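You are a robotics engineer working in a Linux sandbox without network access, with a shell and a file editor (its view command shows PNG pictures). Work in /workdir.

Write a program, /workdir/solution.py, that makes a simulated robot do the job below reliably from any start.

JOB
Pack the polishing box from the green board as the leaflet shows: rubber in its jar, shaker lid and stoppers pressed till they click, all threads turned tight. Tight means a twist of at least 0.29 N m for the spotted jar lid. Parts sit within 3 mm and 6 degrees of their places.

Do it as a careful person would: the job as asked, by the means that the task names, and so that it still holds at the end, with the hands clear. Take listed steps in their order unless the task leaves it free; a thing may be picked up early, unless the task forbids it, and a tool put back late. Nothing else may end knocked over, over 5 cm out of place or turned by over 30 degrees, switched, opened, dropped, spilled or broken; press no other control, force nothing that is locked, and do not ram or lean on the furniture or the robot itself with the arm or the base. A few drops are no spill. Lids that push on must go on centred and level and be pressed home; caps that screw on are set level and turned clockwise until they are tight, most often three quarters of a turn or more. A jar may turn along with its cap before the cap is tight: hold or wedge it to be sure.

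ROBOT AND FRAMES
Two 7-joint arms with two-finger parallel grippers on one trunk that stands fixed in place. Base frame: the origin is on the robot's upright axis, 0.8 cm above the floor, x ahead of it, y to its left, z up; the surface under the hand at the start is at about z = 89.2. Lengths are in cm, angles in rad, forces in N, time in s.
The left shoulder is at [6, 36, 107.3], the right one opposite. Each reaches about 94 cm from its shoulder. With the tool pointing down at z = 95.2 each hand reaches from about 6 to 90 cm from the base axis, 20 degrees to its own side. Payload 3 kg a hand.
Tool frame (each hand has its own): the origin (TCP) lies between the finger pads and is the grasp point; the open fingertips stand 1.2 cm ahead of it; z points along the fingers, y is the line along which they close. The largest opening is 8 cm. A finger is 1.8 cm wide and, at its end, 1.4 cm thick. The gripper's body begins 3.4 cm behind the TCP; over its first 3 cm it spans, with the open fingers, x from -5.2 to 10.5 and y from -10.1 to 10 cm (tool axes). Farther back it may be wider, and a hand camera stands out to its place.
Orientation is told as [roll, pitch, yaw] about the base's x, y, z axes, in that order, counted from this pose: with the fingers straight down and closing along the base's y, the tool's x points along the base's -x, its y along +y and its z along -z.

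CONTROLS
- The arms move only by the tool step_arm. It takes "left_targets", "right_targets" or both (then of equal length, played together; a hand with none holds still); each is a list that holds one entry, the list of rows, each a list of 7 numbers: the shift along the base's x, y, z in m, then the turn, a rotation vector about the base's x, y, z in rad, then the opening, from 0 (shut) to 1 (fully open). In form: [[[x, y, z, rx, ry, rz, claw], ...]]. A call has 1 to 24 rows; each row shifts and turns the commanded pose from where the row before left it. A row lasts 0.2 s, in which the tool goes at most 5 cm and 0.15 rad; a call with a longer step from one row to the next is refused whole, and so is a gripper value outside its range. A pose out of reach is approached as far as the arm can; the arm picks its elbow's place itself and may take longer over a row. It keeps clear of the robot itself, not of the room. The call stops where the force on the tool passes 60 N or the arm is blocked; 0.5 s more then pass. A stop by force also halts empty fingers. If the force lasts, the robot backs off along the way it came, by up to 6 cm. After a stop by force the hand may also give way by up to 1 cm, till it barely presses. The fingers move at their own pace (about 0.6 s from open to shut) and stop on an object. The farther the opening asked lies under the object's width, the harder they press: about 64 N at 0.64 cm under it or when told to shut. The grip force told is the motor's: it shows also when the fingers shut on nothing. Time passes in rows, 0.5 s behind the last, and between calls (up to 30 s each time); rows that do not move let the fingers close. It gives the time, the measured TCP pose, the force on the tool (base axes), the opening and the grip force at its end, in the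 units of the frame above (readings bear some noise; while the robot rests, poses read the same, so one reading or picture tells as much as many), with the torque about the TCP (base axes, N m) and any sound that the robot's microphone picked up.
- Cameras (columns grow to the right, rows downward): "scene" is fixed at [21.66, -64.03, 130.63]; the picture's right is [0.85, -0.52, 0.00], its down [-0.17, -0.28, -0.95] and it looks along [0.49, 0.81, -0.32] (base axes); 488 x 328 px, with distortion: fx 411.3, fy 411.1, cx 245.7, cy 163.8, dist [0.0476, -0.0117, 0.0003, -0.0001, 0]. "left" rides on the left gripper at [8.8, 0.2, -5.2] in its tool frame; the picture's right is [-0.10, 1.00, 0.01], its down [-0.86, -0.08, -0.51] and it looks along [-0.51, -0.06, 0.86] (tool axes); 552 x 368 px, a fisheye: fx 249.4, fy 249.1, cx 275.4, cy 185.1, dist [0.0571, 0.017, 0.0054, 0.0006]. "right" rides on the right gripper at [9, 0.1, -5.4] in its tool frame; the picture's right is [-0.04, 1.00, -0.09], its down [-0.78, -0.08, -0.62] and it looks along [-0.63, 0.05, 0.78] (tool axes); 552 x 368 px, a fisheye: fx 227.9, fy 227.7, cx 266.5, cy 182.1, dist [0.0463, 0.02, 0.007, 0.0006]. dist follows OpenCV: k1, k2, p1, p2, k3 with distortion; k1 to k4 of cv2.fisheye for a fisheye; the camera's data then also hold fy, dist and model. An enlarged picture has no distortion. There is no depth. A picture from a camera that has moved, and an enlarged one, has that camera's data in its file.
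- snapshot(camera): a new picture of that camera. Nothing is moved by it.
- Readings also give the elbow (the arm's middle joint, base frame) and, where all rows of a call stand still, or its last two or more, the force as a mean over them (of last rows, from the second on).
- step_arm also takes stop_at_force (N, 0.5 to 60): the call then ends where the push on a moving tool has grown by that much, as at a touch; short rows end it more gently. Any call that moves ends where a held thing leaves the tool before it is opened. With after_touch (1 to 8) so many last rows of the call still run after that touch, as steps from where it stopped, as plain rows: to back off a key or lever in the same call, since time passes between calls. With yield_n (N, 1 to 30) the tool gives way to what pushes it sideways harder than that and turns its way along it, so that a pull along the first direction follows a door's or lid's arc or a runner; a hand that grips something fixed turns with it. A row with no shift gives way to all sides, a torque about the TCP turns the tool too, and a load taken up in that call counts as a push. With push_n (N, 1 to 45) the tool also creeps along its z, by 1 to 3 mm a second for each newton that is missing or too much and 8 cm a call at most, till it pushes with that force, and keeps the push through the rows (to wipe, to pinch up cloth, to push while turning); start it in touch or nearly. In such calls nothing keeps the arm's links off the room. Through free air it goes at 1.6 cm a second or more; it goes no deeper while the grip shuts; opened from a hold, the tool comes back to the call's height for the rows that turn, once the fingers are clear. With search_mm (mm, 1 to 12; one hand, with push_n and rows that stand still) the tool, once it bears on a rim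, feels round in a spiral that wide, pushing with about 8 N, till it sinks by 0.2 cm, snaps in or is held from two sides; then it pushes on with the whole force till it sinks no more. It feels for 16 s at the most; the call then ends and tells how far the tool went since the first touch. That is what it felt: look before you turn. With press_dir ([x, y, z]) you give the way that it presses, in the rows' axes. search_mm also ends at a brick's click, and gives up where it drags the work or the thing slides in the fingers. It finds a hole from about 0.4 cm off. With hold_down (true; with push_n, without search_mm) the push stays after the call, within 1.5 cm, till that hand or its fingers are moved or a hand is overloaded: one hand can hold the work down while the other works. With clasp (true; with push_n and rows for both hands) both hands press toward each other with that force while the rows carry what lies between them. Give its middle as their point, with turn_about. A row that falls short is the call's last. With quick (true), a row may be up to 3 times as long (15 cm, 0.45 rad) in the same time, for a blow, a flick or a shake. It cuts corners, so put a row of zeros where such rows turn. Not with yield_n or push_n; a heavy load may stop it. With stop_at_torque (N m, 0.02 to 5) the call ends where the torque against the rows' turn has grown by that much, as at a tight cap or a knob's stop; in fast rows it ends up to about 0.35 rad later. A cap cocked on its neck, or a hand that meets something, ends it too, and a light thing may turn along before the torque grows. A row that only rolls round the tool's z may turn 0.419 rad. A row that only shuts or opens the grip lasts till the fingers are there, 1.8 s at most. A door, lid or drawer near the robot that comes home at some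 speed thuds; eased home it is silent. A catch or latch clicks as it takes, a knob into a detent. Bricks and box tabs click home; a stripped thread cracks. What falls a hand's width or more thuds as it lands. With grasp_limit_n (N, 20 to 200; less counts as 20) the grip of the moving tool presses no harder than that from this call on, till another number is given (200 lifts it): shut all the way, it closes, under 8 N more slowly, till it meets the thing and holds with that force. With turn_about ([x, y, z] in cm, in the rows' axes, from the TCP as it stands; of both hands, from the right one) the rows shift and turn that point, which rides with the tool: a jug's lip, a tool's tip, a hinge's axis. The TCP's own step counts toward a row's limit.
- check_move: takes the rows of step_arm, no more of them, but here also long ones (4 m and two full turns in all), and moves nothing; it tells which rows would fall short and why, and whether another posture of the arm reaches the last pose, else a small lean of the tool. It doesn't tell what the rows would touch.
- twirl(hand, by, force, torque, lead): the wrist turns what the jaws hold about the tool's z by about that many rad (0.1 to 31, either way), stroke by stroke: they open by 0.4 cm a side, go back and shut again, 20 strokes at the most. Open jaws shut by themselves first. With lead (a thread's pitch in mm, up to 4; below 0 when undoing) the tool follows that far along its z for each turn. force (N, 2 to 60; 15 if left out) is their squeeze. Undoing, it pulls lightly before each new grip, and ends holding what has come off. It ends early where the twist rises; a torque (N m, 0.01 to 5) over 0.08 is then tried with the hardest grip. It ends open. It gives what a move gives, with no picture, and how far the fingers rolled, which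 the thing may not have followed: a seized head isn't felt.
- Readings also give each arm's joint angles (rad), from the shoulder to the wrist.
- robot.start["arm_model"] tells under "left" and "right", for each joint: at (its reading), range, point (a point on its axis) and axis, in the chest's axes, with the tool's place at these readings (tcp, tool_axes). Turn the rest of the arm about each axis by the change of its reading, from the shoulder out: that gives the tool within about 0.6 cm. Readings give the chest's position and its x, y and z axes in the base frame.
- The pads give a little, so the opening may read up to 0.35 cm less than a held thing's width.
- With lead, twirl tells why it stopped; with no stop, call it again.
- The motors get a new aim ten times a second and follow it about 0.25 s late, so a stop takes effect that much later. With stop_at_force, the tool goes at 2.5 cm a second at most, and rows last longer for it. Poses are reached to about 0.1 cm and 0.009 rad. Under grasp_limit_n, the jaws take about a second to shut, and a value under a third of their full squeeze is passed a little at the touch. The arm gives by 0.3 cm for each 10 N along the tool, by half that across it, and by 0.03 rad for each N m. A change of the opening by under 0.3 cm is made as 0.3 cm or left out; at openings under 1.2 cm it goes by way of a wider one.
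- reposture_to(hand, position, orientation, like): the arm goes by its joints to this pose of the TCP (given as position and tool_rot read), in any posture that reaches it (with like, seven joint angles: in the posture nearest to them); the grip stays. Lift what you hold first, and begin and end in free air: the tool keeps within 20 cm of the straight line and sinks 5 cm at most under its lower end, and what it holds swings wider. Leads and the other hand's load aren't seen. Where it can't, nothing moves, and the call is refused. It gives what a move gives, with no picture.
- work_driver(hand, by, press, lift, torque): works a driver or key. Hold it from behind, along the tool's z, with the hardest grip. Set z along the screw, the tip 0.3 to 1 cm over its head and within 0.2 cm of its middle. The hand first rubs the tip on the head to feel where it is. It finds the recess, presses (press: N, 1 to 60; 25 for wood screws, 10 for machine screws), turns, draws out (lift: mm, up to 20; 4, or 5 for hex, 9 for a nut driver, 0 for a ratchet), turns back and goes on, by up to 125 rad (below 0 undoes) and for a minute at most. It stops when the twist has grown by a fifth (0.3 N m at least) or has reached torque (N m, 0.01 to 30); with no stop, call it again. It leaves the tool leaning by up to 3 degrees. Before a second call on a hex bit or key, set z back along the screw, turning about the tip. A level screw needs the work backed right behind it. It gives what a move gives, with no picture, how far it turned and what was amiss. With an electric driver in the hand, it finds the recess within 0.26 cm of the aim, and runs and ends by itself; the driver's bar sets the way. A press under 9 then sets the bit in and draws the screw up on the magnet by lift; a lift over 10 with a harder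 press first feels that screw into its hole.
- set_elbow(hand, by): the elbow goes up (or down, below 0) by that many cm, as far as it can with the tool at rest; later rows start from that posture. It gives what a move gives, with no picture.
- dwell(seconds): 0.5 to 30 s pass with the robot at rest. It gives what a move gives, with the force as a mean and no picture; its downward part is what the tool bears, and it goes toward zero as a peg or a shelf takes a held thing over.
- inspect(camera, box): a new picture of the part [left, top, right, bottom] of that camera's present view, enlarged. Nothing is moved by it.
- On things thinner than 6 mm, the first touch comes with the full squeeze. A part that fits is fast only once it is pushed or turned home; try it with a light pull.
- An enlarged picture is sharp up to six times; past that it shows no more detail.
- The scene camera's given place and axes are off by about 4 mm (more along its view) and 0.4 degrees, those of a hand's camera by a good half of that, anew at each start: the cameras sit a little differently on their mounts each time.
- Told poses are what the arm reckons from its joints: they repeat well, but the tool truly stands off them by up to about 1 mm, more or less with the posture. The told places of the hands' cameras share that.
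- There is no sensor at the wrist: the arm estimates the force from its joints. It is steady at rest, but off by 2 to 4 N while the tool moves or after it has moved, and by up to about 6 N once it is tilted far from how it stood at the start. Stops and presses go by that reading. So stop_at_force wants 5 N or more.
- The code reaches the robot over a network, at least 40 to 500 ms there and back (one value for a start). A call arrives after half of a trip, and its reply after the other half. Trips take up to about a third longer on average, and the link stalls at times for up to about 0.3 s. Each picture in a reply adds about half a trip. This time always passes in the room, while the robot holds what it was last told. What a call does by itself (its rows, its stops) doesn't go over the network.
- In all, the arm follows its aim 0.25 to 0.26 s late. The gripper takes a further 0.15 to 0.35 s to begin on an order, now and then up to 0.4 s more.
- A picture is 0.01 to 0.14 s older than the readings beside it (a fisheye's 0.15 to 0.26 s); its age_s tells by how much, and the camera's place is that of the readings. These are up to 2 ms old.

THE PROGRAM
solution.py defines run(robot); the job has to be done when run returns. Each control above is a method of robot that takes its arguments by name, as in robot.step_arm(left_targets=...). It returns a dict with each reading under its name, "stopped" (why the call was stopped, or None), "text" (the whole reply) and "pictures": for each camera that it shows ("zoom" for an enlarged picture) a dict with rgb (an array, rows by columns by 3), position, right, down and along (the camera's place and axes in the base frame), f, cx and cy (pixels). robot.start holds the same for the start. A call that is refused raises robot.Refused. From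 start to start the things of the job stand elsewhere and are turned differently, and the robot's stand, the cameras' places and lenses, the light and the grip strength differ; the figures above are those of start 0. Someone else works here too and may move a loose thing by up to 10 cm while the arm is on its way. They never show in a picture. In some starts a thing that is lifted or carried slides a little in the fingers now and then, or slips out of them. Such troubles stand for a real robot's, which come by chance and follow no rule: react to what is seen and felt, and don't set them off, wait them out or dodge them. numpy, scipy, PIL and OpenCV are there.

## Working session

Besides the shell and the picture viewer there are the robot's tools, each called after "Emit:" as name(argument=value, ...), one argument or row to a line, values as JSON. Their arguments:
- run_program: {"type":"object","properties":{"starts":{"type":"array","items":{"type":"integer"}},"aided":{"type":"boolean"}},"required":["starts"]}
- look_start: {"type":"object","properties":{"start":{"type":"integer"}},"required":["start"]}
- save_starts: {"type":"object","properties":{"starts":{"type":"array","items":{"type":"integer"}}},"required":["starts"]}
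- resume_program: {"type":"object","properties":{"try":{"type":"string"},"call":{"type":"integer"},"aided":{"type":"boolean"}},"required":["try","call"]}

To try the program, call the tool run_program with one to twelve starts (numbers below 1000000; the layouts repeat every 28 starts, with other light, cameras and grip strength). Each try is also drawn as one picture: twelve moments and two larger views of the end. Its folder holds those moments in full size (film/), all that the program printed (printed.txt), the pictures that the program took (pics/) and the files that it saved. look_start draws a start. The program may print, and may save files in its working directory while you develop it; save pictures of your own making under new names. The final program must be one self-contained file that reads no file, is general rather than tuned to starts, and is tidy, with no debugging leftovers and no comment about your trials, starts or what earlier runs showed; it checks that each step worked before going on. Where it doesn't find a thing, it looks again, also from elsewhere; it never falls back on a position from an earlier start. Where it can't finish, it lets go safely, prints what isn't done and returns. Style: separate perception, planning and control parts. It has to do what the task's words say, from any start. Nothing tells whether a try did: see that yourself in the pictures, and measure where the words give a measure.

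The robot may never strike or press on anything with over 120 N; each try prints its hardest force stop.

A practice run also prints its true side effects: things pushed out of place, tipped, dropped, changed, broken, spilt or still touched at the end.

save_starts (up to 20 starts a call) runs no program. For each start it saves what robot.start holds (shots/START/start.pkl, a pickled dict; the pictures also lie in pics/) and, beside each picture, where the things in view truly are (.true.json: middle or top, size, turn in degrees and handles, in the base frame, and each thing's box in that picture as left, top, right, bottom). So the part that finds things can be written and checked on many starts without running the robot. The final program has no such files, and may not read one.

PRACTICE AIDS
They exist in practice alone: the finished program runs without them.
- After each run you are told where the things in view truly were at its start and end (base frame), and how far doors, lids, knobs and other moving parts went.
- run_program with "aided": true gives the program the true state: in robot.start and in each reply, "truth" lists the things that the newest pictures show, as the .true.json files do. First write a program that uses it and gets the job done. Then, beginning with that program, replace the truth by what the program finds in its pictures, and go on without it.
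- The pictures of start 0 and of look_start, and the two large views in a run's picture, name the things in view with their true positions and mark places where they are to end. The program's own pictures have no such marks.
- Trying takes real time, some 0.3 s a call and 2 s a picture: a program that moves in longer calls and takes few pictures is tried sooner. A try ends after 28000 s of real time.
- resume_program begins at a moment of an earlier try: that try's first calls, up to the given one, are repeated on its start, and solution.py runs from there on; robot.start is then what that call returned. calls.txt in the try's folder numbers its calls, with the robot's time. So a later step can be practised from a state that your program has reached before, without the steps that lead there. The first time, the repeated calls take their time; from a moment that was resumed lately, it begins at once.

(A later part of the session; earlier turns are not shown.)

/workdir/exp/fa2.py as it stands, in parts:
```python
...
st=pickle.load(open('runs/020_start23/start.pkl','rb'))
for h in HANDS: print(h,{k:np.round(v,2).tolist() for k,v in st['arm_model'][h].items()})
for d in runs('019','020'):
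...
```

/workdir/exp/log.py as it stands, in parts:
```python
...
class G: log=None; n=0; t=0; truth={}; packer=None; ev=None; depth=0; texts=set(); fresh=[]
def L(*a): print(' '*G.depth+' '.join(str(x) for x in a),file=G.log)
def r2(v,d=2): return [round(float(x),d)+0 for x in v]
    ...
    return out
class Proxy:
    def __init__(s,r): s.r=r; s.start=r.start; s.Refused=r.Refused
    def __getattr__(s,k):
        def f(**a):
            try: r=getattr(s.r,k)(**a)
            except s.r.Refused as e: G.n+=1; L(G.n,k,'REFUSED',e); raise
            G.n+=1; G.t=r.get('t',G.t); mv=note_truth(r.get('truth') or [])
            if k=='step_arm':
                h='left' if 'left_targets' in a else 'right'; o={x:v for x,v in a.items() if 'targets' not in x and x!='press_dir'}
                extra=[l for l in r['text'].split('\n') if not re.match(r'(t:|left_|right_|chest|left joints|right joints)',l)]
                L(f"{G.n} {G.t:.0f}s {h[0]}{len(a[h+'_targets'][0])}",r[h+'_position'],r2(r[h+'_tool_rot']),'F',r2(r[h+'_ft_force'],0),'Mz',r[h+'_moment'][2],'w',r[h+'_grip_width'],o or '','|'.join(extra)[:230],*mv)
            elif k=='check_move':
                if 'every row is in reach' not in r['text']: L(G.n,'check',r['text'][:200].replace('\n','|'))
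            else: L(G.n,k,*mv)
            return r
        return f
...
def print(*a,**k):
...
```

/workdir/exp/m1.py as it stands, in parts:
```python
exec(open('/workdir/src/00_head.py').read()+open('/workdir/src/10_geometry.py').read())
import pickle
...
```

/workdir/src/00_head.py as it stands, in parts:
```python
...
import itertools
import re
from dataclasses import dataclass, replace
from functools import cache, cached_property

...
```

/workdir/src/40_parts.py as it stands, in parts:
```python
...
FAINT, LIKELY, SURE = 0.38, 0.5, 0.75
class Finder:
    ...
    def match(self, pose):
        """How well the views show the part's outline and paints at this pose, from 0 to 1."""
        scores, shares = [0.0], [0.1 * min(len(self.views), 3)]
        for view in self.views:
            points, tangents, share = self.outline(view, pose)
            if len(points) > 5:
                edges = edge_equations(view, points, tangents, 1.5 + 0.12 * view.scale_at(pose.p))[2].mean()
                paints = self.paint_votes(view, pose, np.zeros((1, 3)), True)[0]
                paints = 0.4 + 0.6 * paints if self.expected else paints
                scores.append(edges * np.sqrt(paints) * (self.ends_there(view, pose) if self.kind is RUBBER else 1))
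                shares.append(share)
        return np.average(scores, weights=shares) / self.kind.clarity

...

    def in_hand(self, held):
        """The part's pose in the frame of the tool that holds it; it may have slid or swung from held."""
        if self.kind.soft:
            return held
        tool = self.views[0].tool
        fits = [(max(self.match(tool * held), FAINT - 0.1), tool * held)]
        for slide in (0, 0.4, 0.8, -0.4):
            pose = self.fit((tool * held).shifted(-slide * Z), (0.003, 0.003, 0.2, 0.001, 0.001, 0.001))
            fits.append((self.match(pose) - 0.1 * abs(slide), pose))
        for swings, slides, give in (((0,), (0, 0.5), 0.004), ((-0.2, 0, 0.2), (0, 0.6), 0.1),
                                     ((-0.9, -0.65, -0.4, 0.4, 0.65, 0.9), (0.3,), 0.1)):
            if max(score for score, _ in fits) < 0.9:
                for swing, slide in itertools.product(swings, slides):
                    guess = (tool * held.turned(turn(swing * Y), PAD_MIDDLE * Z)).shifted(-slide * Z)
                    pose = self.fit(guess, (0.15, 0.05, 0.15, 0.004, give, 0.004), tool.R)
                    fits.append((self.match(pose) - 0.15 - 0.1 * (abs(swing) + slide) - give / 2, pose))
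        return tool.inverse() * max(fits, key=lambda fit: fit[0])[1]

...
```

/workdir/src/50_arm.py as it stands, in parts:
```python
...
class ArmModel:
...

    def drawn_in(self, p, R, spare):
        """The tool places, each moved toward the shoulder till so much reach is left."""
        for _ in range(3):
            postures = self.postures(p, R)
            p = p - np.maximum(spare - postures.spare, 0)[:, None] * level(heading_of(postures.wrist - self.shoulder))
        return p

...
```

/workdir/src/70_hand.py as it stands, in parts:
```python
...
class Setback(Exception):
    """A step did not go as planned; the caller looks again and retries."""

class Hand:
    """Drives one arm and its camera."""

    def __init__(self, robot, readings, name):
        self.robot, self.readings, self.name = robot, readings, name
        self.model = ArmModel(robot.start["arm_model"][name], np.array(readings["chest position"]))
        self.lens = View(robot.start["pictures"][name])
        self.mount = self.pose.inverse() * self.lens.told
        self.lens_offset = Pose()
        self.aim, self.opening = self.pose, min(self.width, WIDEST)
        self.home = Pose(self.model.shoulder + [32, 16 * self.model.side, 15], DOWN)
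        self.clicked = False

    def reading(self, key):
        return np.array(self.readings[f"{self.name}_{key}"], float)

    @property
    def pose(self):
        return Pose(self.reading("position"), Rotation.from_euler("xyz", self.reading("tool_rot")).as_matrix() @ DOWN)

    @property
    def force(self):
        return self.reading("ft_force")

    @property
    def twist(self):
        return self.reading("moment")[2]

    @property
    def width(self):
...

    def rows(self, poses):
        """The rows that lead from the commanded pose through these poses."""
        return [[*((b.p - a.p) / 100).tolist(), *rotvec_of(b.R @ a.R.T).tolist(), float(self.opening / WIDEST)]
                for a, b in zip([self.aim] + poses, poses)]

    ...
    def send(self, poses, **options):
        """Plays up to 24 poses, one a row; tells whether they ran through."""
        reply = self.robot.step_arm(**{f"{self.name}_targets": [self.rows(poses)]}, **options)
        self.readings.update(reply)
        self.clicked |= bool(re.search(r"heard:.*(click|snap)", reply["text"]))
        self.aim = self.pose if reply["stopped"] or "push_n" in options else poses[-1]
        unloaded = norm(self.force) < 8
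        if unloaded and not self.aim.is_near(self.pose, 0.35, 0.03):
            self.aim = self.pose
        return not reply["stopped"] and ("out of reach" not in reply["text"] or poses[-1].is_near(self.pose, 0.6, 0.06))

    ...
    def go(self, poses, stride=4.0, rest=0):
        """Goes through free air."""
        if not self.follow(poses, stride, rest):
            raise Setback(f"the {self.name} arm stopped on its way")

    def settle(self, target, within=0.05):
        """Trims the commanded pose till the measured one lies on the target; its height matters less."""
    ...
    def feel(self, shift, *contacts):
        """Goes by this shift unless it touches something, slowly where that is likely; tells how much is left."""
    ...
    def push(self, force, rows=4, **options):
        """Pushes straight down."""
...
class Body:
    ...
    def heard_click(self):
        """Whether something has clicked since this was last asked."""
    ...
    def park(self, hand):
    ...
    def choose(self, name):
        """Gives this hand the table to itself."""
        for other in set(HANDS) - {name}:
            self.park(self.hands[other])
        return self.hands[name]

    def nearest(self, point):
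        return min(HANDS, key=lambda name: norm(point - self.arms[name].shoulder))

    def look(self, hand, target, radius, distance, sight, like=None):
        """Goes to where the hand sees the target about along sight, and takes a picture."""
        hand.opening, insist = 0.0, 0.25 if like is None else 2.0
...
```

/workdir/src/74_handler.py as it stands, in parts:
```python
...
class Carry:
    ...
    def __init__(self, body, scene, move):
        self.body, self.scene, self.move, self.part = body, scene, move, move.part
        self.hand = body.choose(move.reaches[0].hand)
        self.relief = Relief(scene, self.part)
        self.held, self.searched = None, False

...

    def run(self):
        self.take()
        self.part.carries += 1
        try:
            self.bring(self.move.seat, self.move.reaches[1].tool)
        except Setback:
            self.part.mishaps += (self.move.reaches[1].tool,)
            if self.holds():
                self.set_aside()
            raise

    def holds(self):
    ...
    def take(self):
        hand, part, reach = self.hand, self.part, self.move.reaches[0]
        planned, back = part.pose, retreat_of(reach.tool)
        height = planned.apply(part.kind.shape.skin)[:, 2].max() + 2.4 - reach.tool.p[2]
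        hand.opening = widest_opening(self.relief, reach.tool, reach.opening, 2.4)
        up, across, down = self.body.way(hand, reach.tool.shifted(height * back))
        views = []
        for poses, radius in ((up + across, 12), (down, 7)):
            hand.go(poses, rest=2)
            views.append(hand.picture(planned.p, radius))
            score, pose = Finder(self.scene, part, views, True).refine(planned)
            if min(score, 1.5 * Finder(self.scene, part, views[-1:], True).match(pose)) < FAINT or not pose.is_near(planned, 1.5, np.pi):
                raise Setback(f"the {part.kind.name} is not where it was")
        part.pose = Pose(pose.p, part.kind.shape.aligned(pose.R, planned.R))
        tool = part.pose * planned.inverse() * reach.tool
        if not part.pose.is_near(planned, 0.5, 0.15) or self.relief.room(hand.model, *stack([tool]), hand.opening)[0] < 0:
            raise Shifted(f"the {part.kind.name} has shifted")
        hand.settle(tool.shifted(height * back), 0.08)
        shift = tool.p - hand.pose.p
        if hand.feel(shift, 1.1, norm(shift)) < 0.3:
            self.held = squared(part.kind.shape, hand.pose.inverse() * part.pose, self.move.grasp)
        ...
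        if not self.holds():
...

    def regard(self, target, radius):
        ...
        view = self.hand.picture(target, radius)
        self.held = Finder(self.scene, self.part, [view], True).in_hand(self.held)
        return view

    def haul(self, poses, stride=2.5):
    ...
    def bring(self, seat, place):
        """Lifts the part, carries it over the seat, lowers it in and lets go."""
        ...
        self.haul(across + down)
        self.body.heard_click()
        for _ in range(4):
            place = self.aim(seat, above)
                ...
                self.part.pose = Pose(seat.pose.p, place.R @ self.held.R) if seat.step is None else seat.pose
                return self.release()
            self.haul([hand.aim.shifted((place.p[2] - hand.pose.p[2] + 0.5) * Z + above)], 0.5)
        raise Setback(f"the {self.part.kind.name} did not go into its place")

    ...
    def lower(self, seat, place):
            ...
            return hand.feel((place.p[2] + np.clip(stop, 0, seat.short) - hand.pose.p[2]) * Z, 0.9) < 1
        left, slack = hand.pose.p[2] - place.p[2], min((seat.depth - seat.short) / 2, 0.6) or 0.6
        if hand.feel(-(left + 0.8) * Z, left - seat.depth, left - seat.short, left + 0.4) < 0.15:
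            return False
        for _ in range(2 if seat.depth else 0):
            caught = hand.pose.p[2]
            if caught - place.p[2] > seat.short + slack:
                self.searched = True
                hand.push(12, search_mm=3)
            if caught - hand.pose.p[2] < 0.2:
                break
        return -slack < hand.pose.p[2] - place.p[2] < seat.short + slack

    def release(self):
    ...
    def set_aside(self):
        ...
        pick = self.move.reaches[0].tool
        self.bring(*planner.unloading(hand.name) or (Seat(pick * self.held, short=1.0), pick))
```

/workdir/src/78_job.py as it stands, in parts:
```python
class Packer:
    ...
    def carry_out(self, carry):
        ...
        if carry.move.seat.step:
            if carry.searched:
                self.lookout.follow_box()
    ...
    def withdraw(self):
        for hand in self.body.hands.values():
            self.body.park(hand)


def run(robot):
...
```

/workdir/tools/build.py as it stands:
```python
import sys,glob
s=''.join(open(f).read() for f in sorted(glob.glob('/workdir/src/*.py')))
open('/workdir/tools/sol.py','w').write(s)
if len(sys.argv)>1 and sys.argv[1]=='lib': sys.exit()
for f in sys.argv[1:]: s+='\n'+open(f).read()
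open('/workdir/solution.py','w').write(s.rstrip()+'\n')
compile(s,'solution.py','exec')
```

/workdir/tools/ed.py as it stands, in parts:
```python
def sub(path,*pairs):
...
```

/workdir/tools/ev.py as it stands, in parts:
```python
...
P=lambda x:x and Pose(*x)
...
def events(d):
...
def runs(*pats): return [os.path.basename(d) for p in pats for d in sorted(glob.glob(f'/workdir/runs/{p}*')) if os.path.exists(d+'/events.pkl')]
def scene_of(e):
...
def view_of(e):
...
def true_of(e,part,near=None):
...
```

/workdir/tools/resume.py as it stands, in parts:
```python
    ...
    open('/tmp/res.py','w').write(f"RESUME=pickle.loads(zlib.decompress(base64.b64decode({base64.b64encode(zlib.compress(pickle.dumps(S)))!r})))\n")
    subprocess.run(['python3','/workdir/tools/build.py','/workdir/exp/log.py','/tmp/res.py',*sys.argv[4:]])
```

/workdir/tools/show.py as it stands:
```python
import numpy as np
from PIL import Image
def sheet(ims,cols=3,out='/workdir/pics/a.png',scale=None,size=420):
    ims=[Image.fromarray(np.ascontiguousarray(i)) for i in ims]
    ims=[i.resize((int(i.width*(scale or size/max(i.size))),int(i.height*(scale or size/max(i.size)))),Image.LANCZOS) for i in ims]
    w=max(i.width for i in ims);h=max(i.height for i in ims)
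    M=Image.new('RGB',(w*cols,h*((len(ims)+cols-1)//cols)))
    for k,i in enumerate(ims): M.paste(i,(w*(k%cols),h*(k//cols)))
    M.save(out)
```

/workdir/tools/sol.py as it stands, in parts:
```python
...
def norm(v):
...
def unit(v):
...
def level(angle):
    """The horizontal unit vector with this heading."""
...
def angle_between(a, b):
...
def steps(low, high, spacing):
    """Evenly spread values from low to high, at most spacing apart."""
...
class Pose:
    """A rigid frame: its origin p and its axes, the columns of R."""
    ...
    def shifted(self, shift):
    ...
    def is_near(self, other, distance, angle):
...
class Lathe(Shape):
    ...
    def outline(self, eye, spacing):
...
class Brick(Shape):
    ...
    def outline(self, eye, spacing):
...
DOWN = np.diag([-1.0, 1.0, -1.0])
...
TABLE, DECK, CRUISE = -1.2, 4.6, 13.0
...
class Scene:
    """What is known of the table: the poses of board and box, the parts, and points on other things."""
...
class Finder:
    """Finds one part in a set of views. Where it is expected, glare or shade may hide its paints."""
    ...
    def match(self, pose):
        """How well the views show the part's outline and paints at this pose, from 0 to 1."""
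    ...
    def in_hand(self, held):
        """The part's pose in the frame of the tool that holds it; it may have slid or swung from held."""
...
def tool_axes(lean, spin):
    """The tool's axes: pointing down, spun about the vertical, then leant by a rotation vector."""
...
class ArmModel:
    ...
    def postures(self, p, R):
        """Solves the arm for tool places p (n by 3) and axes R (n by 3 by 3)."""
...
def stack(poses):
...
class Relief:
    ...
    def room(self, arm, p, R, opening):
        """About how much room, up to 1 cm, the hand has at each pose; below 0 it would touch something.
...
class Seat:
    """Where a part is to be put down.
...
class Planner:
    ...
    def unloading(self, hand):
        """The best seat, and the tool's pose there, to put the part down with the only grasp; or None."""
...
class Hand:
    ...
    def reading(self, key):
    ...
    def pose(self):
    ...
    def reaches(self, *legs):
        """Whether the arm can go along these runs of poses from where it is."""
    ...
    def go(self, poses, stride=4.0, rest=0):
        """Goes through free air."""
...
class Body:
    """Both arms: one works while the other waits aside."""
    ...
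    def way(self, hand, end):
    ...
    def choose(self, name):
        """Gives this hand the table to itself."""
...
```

```bash
cd /workdir && sed -i 's/{k:np.round(v,2).tolist() for/{k:v for/' exp/fa2.py && ./py exp/fa2.py | cut -c1-1500
```

```text
left {'at': [0.05742, -0.23632, -0.03037, 1.88059, -0.0075, 1.49679, 0.02775], 'range': [[-2.86234, 2.86234], [-1.72788, 1.72788], [-2.86234, 2.86234], [0.10472, 3.03687], [-2.86234, 2.86234], [-0.57596, 3.12414], [-3.64774, 2.07694]], 'point': [[6.0, 36.0, 0.0], [6.0, 36.0, 0.0], [-1.39, 36.42, 30.72], [6.63, 36.21, 32.65], [45.52, 35.17, 38.06], [45.52, 35.17, 38.06], [54.32, 34.92, 27.36]], 'axis': [[0.0, 0.0, -1.0], [0.0574, 0.9984, 0.0], [0.2338, -0.0134, -0.9722], [0.0279, 0.9996, -0.0071], [-0.9969, 0.0283, 0.0735], [0.0284, 0.9996, 0.0003], [-0.0004, -0.0003, 1.0]], 'slides': [False, False, False, False, False, False, False], 'tcp': [54.32, 34.93, 17.36], 'tool_axes': [[-1.0, 0.0006, -0.0004], [0.0006, 1.0, 0.0003], [0.0004, 0.0003, -1.0]]}
right {'at': [0.14329, 0.14521, 0.08482, 1.44513, -0.01239, 1.55073, 0.22707], 'range': [[-2.86234, 2.86234], [-1.72788, 1.72788], [-2.86234, 2.86234], [0.10472, 3.03687], [-2.86234, 2.86234], [-0.57596, 3.12414], [-3.64774, 2.07694]], 'point': [[6.0, -36.0, 0.0], [6.0, -36.0, 0.0], [10.53, -35.35, 31.27], [18.48, -33.49, 30.08], [56.06, -24.9, 37.59], [56.06, -24.9, 37.59], [64.64, -22.92, 26.9]], 'axis': [[0.0, 0.0, 1.0], [-0.1428, 0.9898, 0.0], [0.1432, 0.0207, 0.9895], [-0.2252, 0.9742, 0.0123], [0.9741, 0.2254, -0.0191], [-0.2254, 0.9743, -0.0002], [0.001, 0.0, -1.0]], 'slides': [False, False, False, False, False, False, False], 'tcp': [64.65, -22.92, 16.9], 'tool_axes': [[-1.0, -0.0003, -0.001], [-0.0003, 1.0, 0.0], [0.001, 0.0, -1.0]]}
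019_start0 50:r0.1/0.4/-26
019_start1 125:l0.1/0.7/26 230:l-0.3/0.5/29 260:r-1.2/-0.6/38 286:r-1.2/-0.4/30 309:r-1.1/-0.5/36 335:r-1.2/-0.4/27 381:r-1.7/-0.3/14
019_start3 50:l-0.9/-0.7/-45 67:l-1.7/-0.8/-57 86:l-2.0/-0.6/-33 105:l-1.8/-0.8/-45 143:l-1.8/-1.1/-67 203:l-1.4/-0.8/-53 227:l-1.3/-0.8/-33 227:r-0.2/0.5/-27 254:l-0.2/0.7/36 260:l-0.2/0.7/38 293:l-2.3/1.1/64 293:r-0.6/-0.9/52 328:l-0.8/-0.7/-46 349:l-1.4/-0.7/-46 383:r0.3/0.7/-35 414:r0.2/0.7/-34 441:r-1.9/-0.0/1 473:r-1.2/-0.8/57 578:l-2.2/-1.0/-66 614:l-1.3/-0.8/-55 654:l-1.4/-1.0/-65 679:l-2.0/-1.0/-61 684:l-2.2/-1.1/-61 710:l-1.4/-1.0/-70 735:l-1.4/-0.8/-59 760:l-1.4/-0.6/-43 810:l-0.8/0.4/29 835:l-0.8/0.5/35 835:r0.2/-0.7/-26 857:l-0.8/0.6/38 878:l-0.8/0.6/40 899:l-0.8/0.6/41 921:l-0.8/0.6/43 943:l-0.8/0.6/44 993:l-0.8/0.7/45 1018:l-0.8/0.7/46 1043:r0.2/-0.7/-26 1068:l-0.8/0.7/47 1068:r0.3/-0.8/-32 1093:r0.5/-0.8/-38 1118:l-0.8/0.7/47 1118:r0.6/-0.9/-46 1143:l-0.8/0.7/48 1143:r0.7/-1.0/-57 1168:r0.9/-1.1/-68 1188:l-0.8/0.7/49 1188:r1.3/-1.5/-97 1205:l-0.8/0.7/50 1205:r1.3/-1.4/-94 1222:r1.3/-1.5/-98
019_start4 79:l-1.5/-0.9/-45 98:l-1.9/-0.9/-53 126:l-0.8/-1.2/-77
019_start5 50:l-1.0/-0.4/-27 69:l-1.7/-0.6/-34 90:l-2.2/1.1/69 113:l-0.5/1.1/69 191:l-0.0/0.6/30 208:l-0.1/0.5/31 213:l-0.1/0.6/30 240:l-2.2/1.2/70 240:r-0.3/-1.0/44 280:l-2.1/1.2/77 280:r-0.4/-0.5/29 304:l-1.2/-0.7/-45 457:l0.4/0.8/36 462:l0.4/0.8/27
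019_start6 50:r-1.2/-1.1/81 70:r-1.4/-0.8/41 90:r-1.4/-0.8/40 262:r-1.4/-0.8/39
020_start2 86:l-1.2/-0.6/-38 104:l-1.9/-0.4/-20 121:l-1.6/-0.5/-32 191:l-1.0/-0.5/-36 213:l-1.6/-0.6/-33 236:l-1.9/-0.8/-55 262:l-1.0/-0.4/-29 269:l-1.7/-0.6/-31 297:l-1.1/-0.7/-27 297:r-1.1/-0.4/25 325:l-0.8/-0.9/-62 346:r-1.7/-0.1/7 368:r-1.9/-0.5/21 386:r-2.0/-0.8/42 404:r-2.0/-0.7/35 425:r-2.0/-0.7/40 451:l-1.8/-0.8/-46 456:l-2.0/-0.7/-38 474:l-2.1/-0.7/-32 480:l-2.0/-0.8/-40 543:l-1.7/-0.6/-37 567:l-1.3/-1.2/-73 572:l-2.0/-0.9/-50 592:l-1.9/-0.9/-51
020_start20 59:r-1.6/-0.9/53 261:l-0.0/-0.7/-27 479:r-0.5/-0.9/55 500:l-1.7/-1.1/-63 506:l-1.8/-0.6/-35 524:l-1.8/-0.7/-44
020_start22
020_start23 69:r-1.5/-0.9/44 225:r-1.5/-0.9/43 309:r-0.8/-1.5/82 338:r-1.2/-0.8/32 394:r-2.5/-0.8/36 502:r-2.1/1.2/-74 524:r-0.1/0.8/-44 544:l0.1/0.7/32 544:r-2.4/1.0/-58 594:r-0.3/1.0/-67 600:r-0.2/0.9/-53 621:l0.0/0.7/37 621:r-2.2/1.1/-67 627:l0.1/0.8/36 645:l0.2/0.8/41 645:r-2.2/1.1/-67
020_start24 68:r-1.1/-1.3/85 87:r-1.4/-0.9/43 191:r-1.4/-0.9/42 308:r-1.5/-1.1/65 371:r-1.5/-1.0/59 443:r-1.5/-1.0/60
020_start25 79:r-1.5/-0.9/45 141:r-1.5/-0.9/44 293:r-1.2/-0.8/30
020_start27 70:r-1.5/-0.9/45 130:r-1.5/-0.9/44 273:r-1.1/-0.7/26 334:r-2.0/1.3/-81 355:r-0.0/0.6/-29
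020_start4 79:l-1.5/-0.9/-45 101:l-1.9/-0.9/-53 107:l-2.6/-1.3/-72 112:l-2.6/-1.3/-71 117:l-2.6/-1.3/-73 122:l-2.7/-1.3/-74 171:l-1.2/-0.7/-29 194:l-2.3/-0.7/-30 212:l-2.0/-0.9/-54 279:l-1.6/-0.8/-54 300:l-1.2/-0.8/-30 326:l0.2/0.9/42 332:l0.3/0.9/33 475:r-0.1/0.7/-31 523:r-0.2/0.8/-31 549:r0.2/0.9/-36 574:r-1.2/-0.7/40 605:r-1.3/-0.7/50 611:r-2.2/-1.0/53 643:l-1.9/1.4/89 643:r-1.1/-1.1/64 684:r-1.9/-1.0/78 706:l-1.9/1.4/89 706:r-2.5/-1.0/47 713:r-2.2/-1.0/62 736:l-1.9/1.4/89 736:r-2.3/-1.0/56
```

```bash
cd /workdir && cat > exp/elb.py <<'E'
def swivel(h):
    a=h.model; w=a.postures(*stack([h.pose])).wrist[0]-a.shoulder; el=h.reading('elbow')-a.shoulder; u=unit(w); el-=u*(el@u); up=unit(Z-u*u[2])
    return np.degrees(np.arctan2(el@np.cross(up,u),el@up)), (norm(el)*up-el)[2]
def run(robot):
    np.set_printoptions(precision=1,suppress=True,linewidth=200)
    b=Body(robot,Scene()); h=b.choose('right'); rng=np.random.default_rng(1)
    def st(): s,g=swivel(h); return f"t{h.readings['t']:.0f} sw {s:.0f} sag {g:.1f} {h.reading('joint angles')[:3]}"
    print(st())
    for i in range(16):
        while True:
            T=Pose([rng.uniform(40,85),rng.uniform(-40,15),122],tool_axes(rng.choice([0,.4,1.15])*level(rng.uniform(0,6.3)),rng.uniform(0,6.3)))
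            if i%4==0: T=h.home
            if h.model.postures(*stack([T])).cost[0]<1.5 and h.reaches(*b.way(h,T)): break
        h.go(sum(b.way(h,T),[]),rest=1); o=f'{T.p} {angle_between(T.axis,-Z):.1f} '+st(); p=h.pose
        if swivel(h)[1]>.5:
            r=robot.set_elbow(hand='right',by=float(swivel(h)[1]+3)); h.readings.update(r)
            o+=' -> '+st()+f" d{norm(h.pose.p-p.p):.2f} "+'|'.join(l for l in r['text'].split('\n') if not re.match(r'(t:|left_|right_|chest|left joints|right joints)',l))
        print(o)
E
./py tools/build.py exp/elb.py
```

```text
(no output)
```

Emit:
run_program(
  starts=[23],
)

```text
start 23: the program ran to its end; ended at 94 s after 40 calls; force stops 0; side effects: none; picture: runs/021_start23/film.png
truly, at the start (base frame, cm): stone polish bottle middle [67.1, -20.2, 96.9], turned -47.0 degrees; stone spirit bottle middle [68.5, -25.0, 96.9], turned -85.0 degrees; stone oil bottle middle [59.0, -13.9, 96.9], turned 52.0 degrees; small rubber jar middle [73.2, 17.6, 95.4], turned 143.0 degrees; small polishing rubber middle [84.7, 26.2, 93.5], turned -98.0 degrees; pumice shaker middle [67.0, 21.9, 94.2], turned -119.0 degrees; short polish brush middle [59.6, 28.0, 98.3], turned -5.0 degrees; shellac stick middle [54.1, -13.6, 92.6], turned 146.0 degrees; small cork block middle [48.0, -29.7, 92.1], turned 131.0 degrees; cork stopper middle [46.5, -8.1, 93.1], turned 79.0 degrees; cork stopper middle [42.7, -23.7, 93.1], turned 9.0 degrees; cork stopper middle [63.8, -30.5, 91.9], turned 99.0 degrees; spotted jar lid middle [77.5, 28.9, 92.2], turned -171.0 degrees; shaker lid middle [65.2, 38.5, 91.3], turned -42.0 degrees; leaflet middle [86.8, -5.2, 104.0], turned -104.0 degrees; fitted polishing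 box middle [61.9, 1.2, 94.5], turned -104.0 degrees
truly, at the end (base frame, cm): stone polish bottle middle [67.1, -20.2, 96.9], turned -47.0 degrees; stone spirit bottle middle [68.5, -25.0, 96.9], turned -85.0 degrees; stone oil bottle middle [59.0, -13.9, 96.9], turned 52.0 degrees; small rubber jar middle [73.2, 17.6, 95.4], turned 143.0 degrees; small polishing rubber middle [84.7, 26.2, 93.5], turned -98.0 degrees; pumice shaker middle [67.0, 21.9, 94.2], turned -119.0 degrees; short polish brush middle [59.6, 28.0, 98.3], turned -5.0 degrees; shellac stick middle [54.1, -13.6, 92.6], turned 146.0 degrees; small cork block middle [48.0, -29.7, 92.1], turned 131.0 degrees; cork stopper middle [46.5, -8.1, 93.1], turned 79.0 degrees; cork stopper middle [42.7, -23.7, 93.1], turned 9.0 degrees; cork stopper middle [63.8, -30.5, 91.9], turned 99.0 degrees; spotted jar lid middle [77.5, 28.9, 92.2], turned -171.0 degrees; shaker lid middle [65.2, 38.5, 91.3], turned -42.0 degrees; fitted polishing box middle [61.9, 1.2, 94.5], turned -104.0 degrees
t3 sw -1 sag 0.0 [0.1 0.1 0.1]
[ 38.  -52.  122.3] 0.0 t8 sw -14 sag 0.5 [-0.1 -0.7 -0.3]
[ 59.    5.5 122. ] 0.0 t15 sw -1 sag 0.0 [0.7 0.4 0. ]
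[ 53.6 -15.1 122. ] 0.4 t19 sw 0 sag 0.0 [ 0.4 -0.  -0.1]
[ 49.2 -25.6 122. ] 0.0 t22 sw -6 sag 0.1 [ 0.5 -0.4 -0.2]
[ 38.  -52.  122.3] 0.0 t31 sw -5 sag 0.1 [-0.3 -0.6 -0.1]
[ 52.5 -31.2 122. ] 0.0 t34 sw 3 sag 0.0 [-0.1 -0.3  0.1]
[ 68.1   2.7 122. ] 1.1 t39 sw -17 sag 0.5 [0.5 0.6 0.5]
[ 48.6 -35.5 122. ] 0.0 t44 sw 3 sag 0.0 [-0.1 -0.4  0.1]
[ 38.  -52.  122.3] 0.0 t48 sw -15 sag 0.6 [-0.1 -0.7 -0.3] -> t49 sw -13 sag 0.4 [-0.1 -0.7 -0.2] d0.00 right hand out of reach, approached as far as the arm can: row 1
[ 51.    2.3 122. ] 1.1 t56 sw 16 sag 0.9 [-0.1 -0.3  0.8] -> t59 sw 16 sag 0.9 [-0.1 -0.3  0.8] d0.00 right hand out of reach, approached as far as the arm can: row 1
[ 77.1 -31.  122. ] 0.0 t64 sw 1 sag 0.0 [ 0.1  0.7 -0. ]
[ 71.1 -30.2 122. ] 0.4 t67 sw -0 sag 0.0 [-0.   0.3  0. ]
[ 38.  -52.  122.3] 0.0 t72 sw -4 sag 0.1 [-0.3 -0.6 -0.1]
[ 76.5 -21.2 122. ] 0.4 t78 sw -13 sag 0.1 [0.2 0.7 0.3]
[ 58.9  -3.4 122. ] 0.4 t85 sw -3 sag 0.0 [0.5 0.2 0.2]
[ 44.9 -28.8 122. ] 0.4 t93 sw -2 sag 0.0 [ 0.3 -0.3 -0.1]
```

```bash
cd /workdir && cat > exp/inh4.py <<'E'
from ev import *
from multiprocessing import Pool
def tl(pose,t):
    a=np.degrees(angle_between(pose.axis,Z)); b=t.get('tilt',0); return min(abs(a-b),abs(180-a-b))
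def one(d):
    E=[e for e in events(d) if e['kind']=='view']; first=None; out=[]; n=0
    for e in E:
        if 'take' in e['stack']: first=True; continue
        if 'regard' not in e['stack'] or not first: continue
        first=False; n+=1
        s=scene_of(e); p=s.parts[e['part']]; v=view_of(e); held=P(e['held']); pose=v.tool*held; t=true_of(e,p,pose.p)
        f=Finder(s,p,[v],True); c=np.array(t['centre']); new=v.tool*f.in_hand(held)
        if not p.kind.soft and (max(norm(pose.p-c),norm(new.p-c))>.25 or max(tl(pose,t),tl(new,t))>2.5):
            out.append(f"{d} {e['n']} {p.kind.name[-10:]} prior {pose.p-c} {tl(pose,t):.0f} m{f.match(pose):.2f} s{f.outline(v,pose)[2]:.2f} fit {new.p-c} {tl(new,t):.0f} m{f.match(new):.2f}")
    return n,out
if __name__=='__main__':
    R=Pool(2).map(one,runs(*sys.argv[1:])); print(sum(n for n,_ in R)); print('\n'.join(sum([o for _,o in R],[])))
E
./py exp/inh4.py 019 020
```

```text
147
019_start1 116 ed jar lid prior [-0.1   0.06  0.16] 1 m0.82 s0.46 fit [-0.1   0.06  0.25] 1 m0.93
019_start3 116 ed jar lid prior [-0.    0.14  0.26] 2 m0.77 s0.48 fit [-0.02  0.06  0.16] 2 m1.15
019_start3 590 stopper prior [-0.43 -0.63  3.45] 1 m0.97 s0.59 fit [-0.43 -0.63  3.43] 1 m1.01
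019_start3 666 stopper prior [-0.88 -1.39  3.42] 1 m0.83 s0.57 fit [-0.72 -1.48  3.36] 1 m1.09
019_start5 261 llac stick prior [ 0.03  0.01 -0.05] 0 m0.84 s0.69 fit [ 0.28 -0.11 -0.32] 0 m1.19
020_start2 556 stopper prior [ 0.03  0.07 -0.07] 3 m0.76 s0.37 fit [ 0.03  0.07 -0.24] 3 m0.86
020_start23 614 stopper prior [-0.   -0.05 -0.01] 0 m0.51 s0.43 fit [ 0.09 -0.25 -0.1 ] 0 m0.99
020_start25 324 llac stick prior [0.08 0.05 0.01] 0 m0.21 s0.22 fit [0.41 0.89 0.16] 17 m1.13
020_start27 397 ish bottle prior [ 0.04 -0.17  0.19] 1 m0.64 s0.46 fit [ 0.05 -0.05  0.17] 1 m0.93
020_start4 514 rit bottle prior [ 0.24 -0.93 -0.02] 10 m0.25 s0.46 fit [ 0.04 -0.08  0.03] 1 m1.04
020_start4 626 stopper prior [0.09 0.02 0.06] 0 m0.60 s0.18 fit [0.04 0.02 0.01] 4 m0.81
```

```bash
cd /workdir && cat > /tmp/e1.py <<'E'
from ed import *
sub('src/40_parts.py','[0.1 * min(len(self.views), 3)]','[0.1 * np.clip(len(self.views), 1, 3)]',
'''    def in_hand(self, held):
        """The part's pose in the frame of the tool that holds it; it may have slid or swung from held."""
        if self.kind.soft:
            return held
        tool = self.views[0].tool
        fits = [(max(self.match(tool * held), FAINT - 0.1), tool * held)]
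''','''    def in_hand(self, held, bumped):
        """The part's pose in the frame of the tool that holds it.

        It may have slid or swung from held, the more likely so if it has bumped into something.
        """
        tool = self.views[0].tool
        if self.kind.soft or (not bumped and self.outline(self.views[0], tool * held)[2] < 0.3):
            return held
        fits = [(max(self.match(tool * held), FAINT - 0.1) + (0 if bumped else 0.15), tool * held)]
''')
sub('src/74_handler.py','self.held, self.searched = None, False','self.held, self.bumped = None, False',
'''        if not part.pose.is_near(planned, 0.5, 0.15) or self.relief.room(hand.model, *stack([tool]), hand.opening)[0] < 0:
''','''        way = stack([tool.shifted(rise * back) for rise in steps(0, height, 1)])
        if not part.pose.is_near(planned, 0.8, 0.3) or self.relief.room(hand.model, *way, hand.opening).min() < 0:
''',
'in_hand(self.held)','in_hand(self.held, self.bumped)',
'''                return self.release()
            self.haul(''','''                return self.release()
            self.bumped = True
            self.haul(''',
'''        self.body.heard_click()
''','',
'''        left, slack = hand.pose.p[2] - place.p[2], min((seat.depth - seat.short) / 2, 0.6) or 0.6
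        if hand.feel(-(left + 0.8) * Z, left - seat.depth, left - seat.short, left + 0.4) < 0.15:
            return False
        for _ in range(2 if seat.depth else 0):
            caught = hand.pose.p[2]
            if caught - place.p[2] > seat.short + slack:
                self.searched = True
                hand.push(12, search_mm=3)
            if caught - hand.pose.p[2] < 0.2:
                break
        return -slack < hand.pose.p[2] - place.p[2] < seat.short + slack
''','''        left, highest = hand.pose.p[2] - place.p[2], seat.short + (min((seat.depth - seat.short) / 2, 0.6) or 0.6)
        leeway = 0.5 if seat.step and seat.step.host else 1.5
        if hand.feel(-(left + leeway + 0.3) * Z, left - seat.depth, left - seat.short, left + 0.4) < 0.15:
            return False
        for _ in range(2 if seat.depth else 0):
            caught = hand.pose.p[2]
            if caught - place.p[2] > highest:
                self.bumped = True
                hand.push(12, search_mm=3)
            if caught - hand.pose.p[2] < 0.2:
                break
        off = hand.pose.p - place.p
        return hand.clicked or (-leeway < off[2] < highest and norm(off[:2]) < leeway)
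''',
'''        self.bring(*planner.unloading(hand.name) or (Seat(pick * self.held, short=1.0), pick))
''','''        try:
            self.bring(*planner.unloading(hand.name) or (Seat(pick * self.held, short=1.0), pick))
        finally:
            if self.holds():
                hand.feel(-CRUISE * Z)
                self.release()
''',
'''    def run(self):
        self.take()
''','''    def run(self):
        self.take()
        self.body.heard_click()
''')
sub('src/78_job.py','carry.searched','carry.bumped',
'''        for hand in self.body.hands.values():
            self.body.park(hand)
''','''        for hand in self.body.hands.values():
            with suppress(Setback):
                self.body.park(hand)
''')
sub('src/00_head.py','import re\n','import re\nfrom contextlib import suppress\n')
sub('src/50_arm.py','''    def drawn_in(self''','''    def sag(self, tool, elbow):
        """How far the elbow lies below the highest place that it could take at this tool pose."""
        along = unit(self.postures(*stack([tool])).wrist[0] - self.shoulder)
        out = elbow - self.shoulder - (elbow - self.shoulder) @ along * along
        return norm(out) * norm(along[:2]) - out[2]

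    def drawn_in(self''')
sub('src/70_hand.py','''    @property
    def is_parked(self):''','''    @property
    def sag(self):
        return self.model.sag(self.pose, self.reading("elbow"))

    @property
    def is_parked(self):''',
'''    def rows(self, poses):''','''    def order(self, control, **arguments):
        """Calls one of the robot's controls and takes over the readings."""
        try:
            reply = getattr(self.robot, control)(**arguments)
        except self.robot.Refused as refusal:
            raise Setback(f"the robot refused an order ({refusal})") from refusal
        self.readings.update(reply)
        return reply

    def raise_elbow(self):
        """Brings the elbow, which wanders as the arm moves, back up to where the plans take it to be."""
        if self.sag > SAG:
            self.order("set_elbow", hand=self.name, by=float(self.sag))

    def reposture(self):
        """Brings the joints back to about their first posture; the tool swings about on the way."""
        self.order("reposture_to", hand=self.name, position=self.reading("position").tolist(),
                   orientation=self.reading("tool_rot").tolist(), like=list(self.robot.start[f"{self.name}_joint angles"]))
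        self.aim = self.pose

    def rows(self, poses):''',
'''        reply = self.robot.step_arm(**{f"{self.name}_targets": [self.rows(poses)]}, **options)
        self.readings.update(reply)
''','''        reply = self.order("step_arm", **{f"{self.name}_targets": [self.rows(poses)]}, **options)
''',
'''            raise Setback(f"the {self.name} arm stopped on its way")
''','''            raise Setback(f"the {self.name} arm stopped on its way")
        self.raise_elbow()
''',
'''class Hand:
''','''SAG = 1.2


class Hand:
''',
'''            self.park(self.hands[other])
        return self.hands[name]
''','''            self.park(self.hands[other])
        hand = self.hands[name]
        if hand.sag > 2 * SAG:
            self.park(hand)
            with suppress(Setback):
                hand.reposture()
        return hand
''')
sub('exp/log.py',"""'w',r[h+'_grip_width'],o or '','|'.join(extra)[:230],*mv)
""","""'w',r[h+'_grip_width'],o or '','|'.join(extra)[:230],*mv,*sw(r,h))
            elif k in ('set_elbow','reposture_to'): L(G.n,k,r[a['hand']+'_position'],*sw(r,a['hand'],0),*mv,r['stopped'] or '')
""","""class Proxy:""","""def sw(r,h,least=22):
    a=G.packer.body.arms[h]; T=Pose(r[h+'_position'],Rotation.from_euler('xyz',r[h+'_tool_rot']).as_matrix()@DOWN); w=a.postures(*stack([T])).wrist[0]-a.shoulder
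    el=np.array(r[h+'_elbow'])-a.shoulder; u=unit(w); el-=u*(el@u); up=unit(Z-u*u[2]); s=np.degrees(np.arctan2(el@np.cross(up,u),el@up))
    return [f"SW{s:.0f} ez{r[h+'_elbow'][2]:.0f} q{r2(r[h+'_joint angles'],1)}"]*int(abs(s)>=least)
class Proxy:""","left joints|right joints)","left joints|right joints|hardest press|stops so far)")
E
./py /tmp/e1.py && ./py tools/build.py exp/log.py && ./py exp/planx.py 1 15 16 26 | cut -c1-700
```

```text
{'spirit bottle': 164, 'oil bottle': 169, 'polish bottle': 154, 'spotted jar lid': 144, 'cork block': 450, 'shellac stick': 572, 'shaker': 75, 'jar': 66, 'shaker lid': 138, 'brush': 316, 'rubber': 69, 'stopper': 472} 1.2347972393035889
1: |jar l0,0:0.9 |rubber l0,0:4.0 |jar lid l5,23:1.3 |shaker l-7,-8:1.6 |shaker lid l-23,-23:2.8 |stick oil >r7,8:0.8 poli>r7,8:0.9 NONE |block r-22,68:5.4 l0,0:0.7 |polish l8,8:0.8 |spirit r7,8:0.8 |oil r8,8:0.8 |stopper l0,0:1.2 |stopper r45,-23:6.7 r30,-60:3.3 |stopper r45,-23:6.5 l-23,68:3.3 |brush l8,8:0.7 39s
15: |jar l22,23:1.3 |rubber l15,15:4.5 |jar lid l7,8:1.6 |shaker l0,0:1.4 |shaker lid NONE |stick spir>r0,0:0.8 poli>r7,8:0.9 r45,-45:4.5 |block r-22,68:4.5 l0,0:0.7 |polish l-8,-8:0.9 |spirit l-8,-8:0.9 |oil l-7,-8:0.9 |stopper l-7,-8:1.5 |stopper l7,8:1.5 |stopper l7,8:1.6 |brush l15,15:0.9 27s
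16: |jar r0,0:0.9 |rubber l7,8:4.1 |jar lid NONE |shaker l7,8:1.5 |shaker lid l0,0:2.2 |stick r0,0:7.0 l45,-45:3.8 |block r8,8:0.9 |polish r7,8:0.8 |spirit r7,8:0.8 |oil r7,8:0.8 |stopper r0,0:1.5 |stopper l45,-23:7.0 r45,-45:3.1 |stopper r15,15:1.5 |brush r-8,-8:0.7 18s
26: |jar l7,8:0.9 |rubber NONE |jar lid l0,0:1.5 |shaker l7,8:1.4 |shaker lid l0,0:2.2 |stick r7,8:7.5 r45,-45:3.6 |block r8,8:0.9 |polish l8,8:0.8 |spirit l-8,-8:0.9 |oil l0,0:0.8 |stopper l0,0:1.5 |stopper l-8,-8:1.6 |stopper l15,-45:2.3 |brush l8,8:0.7 13s
```

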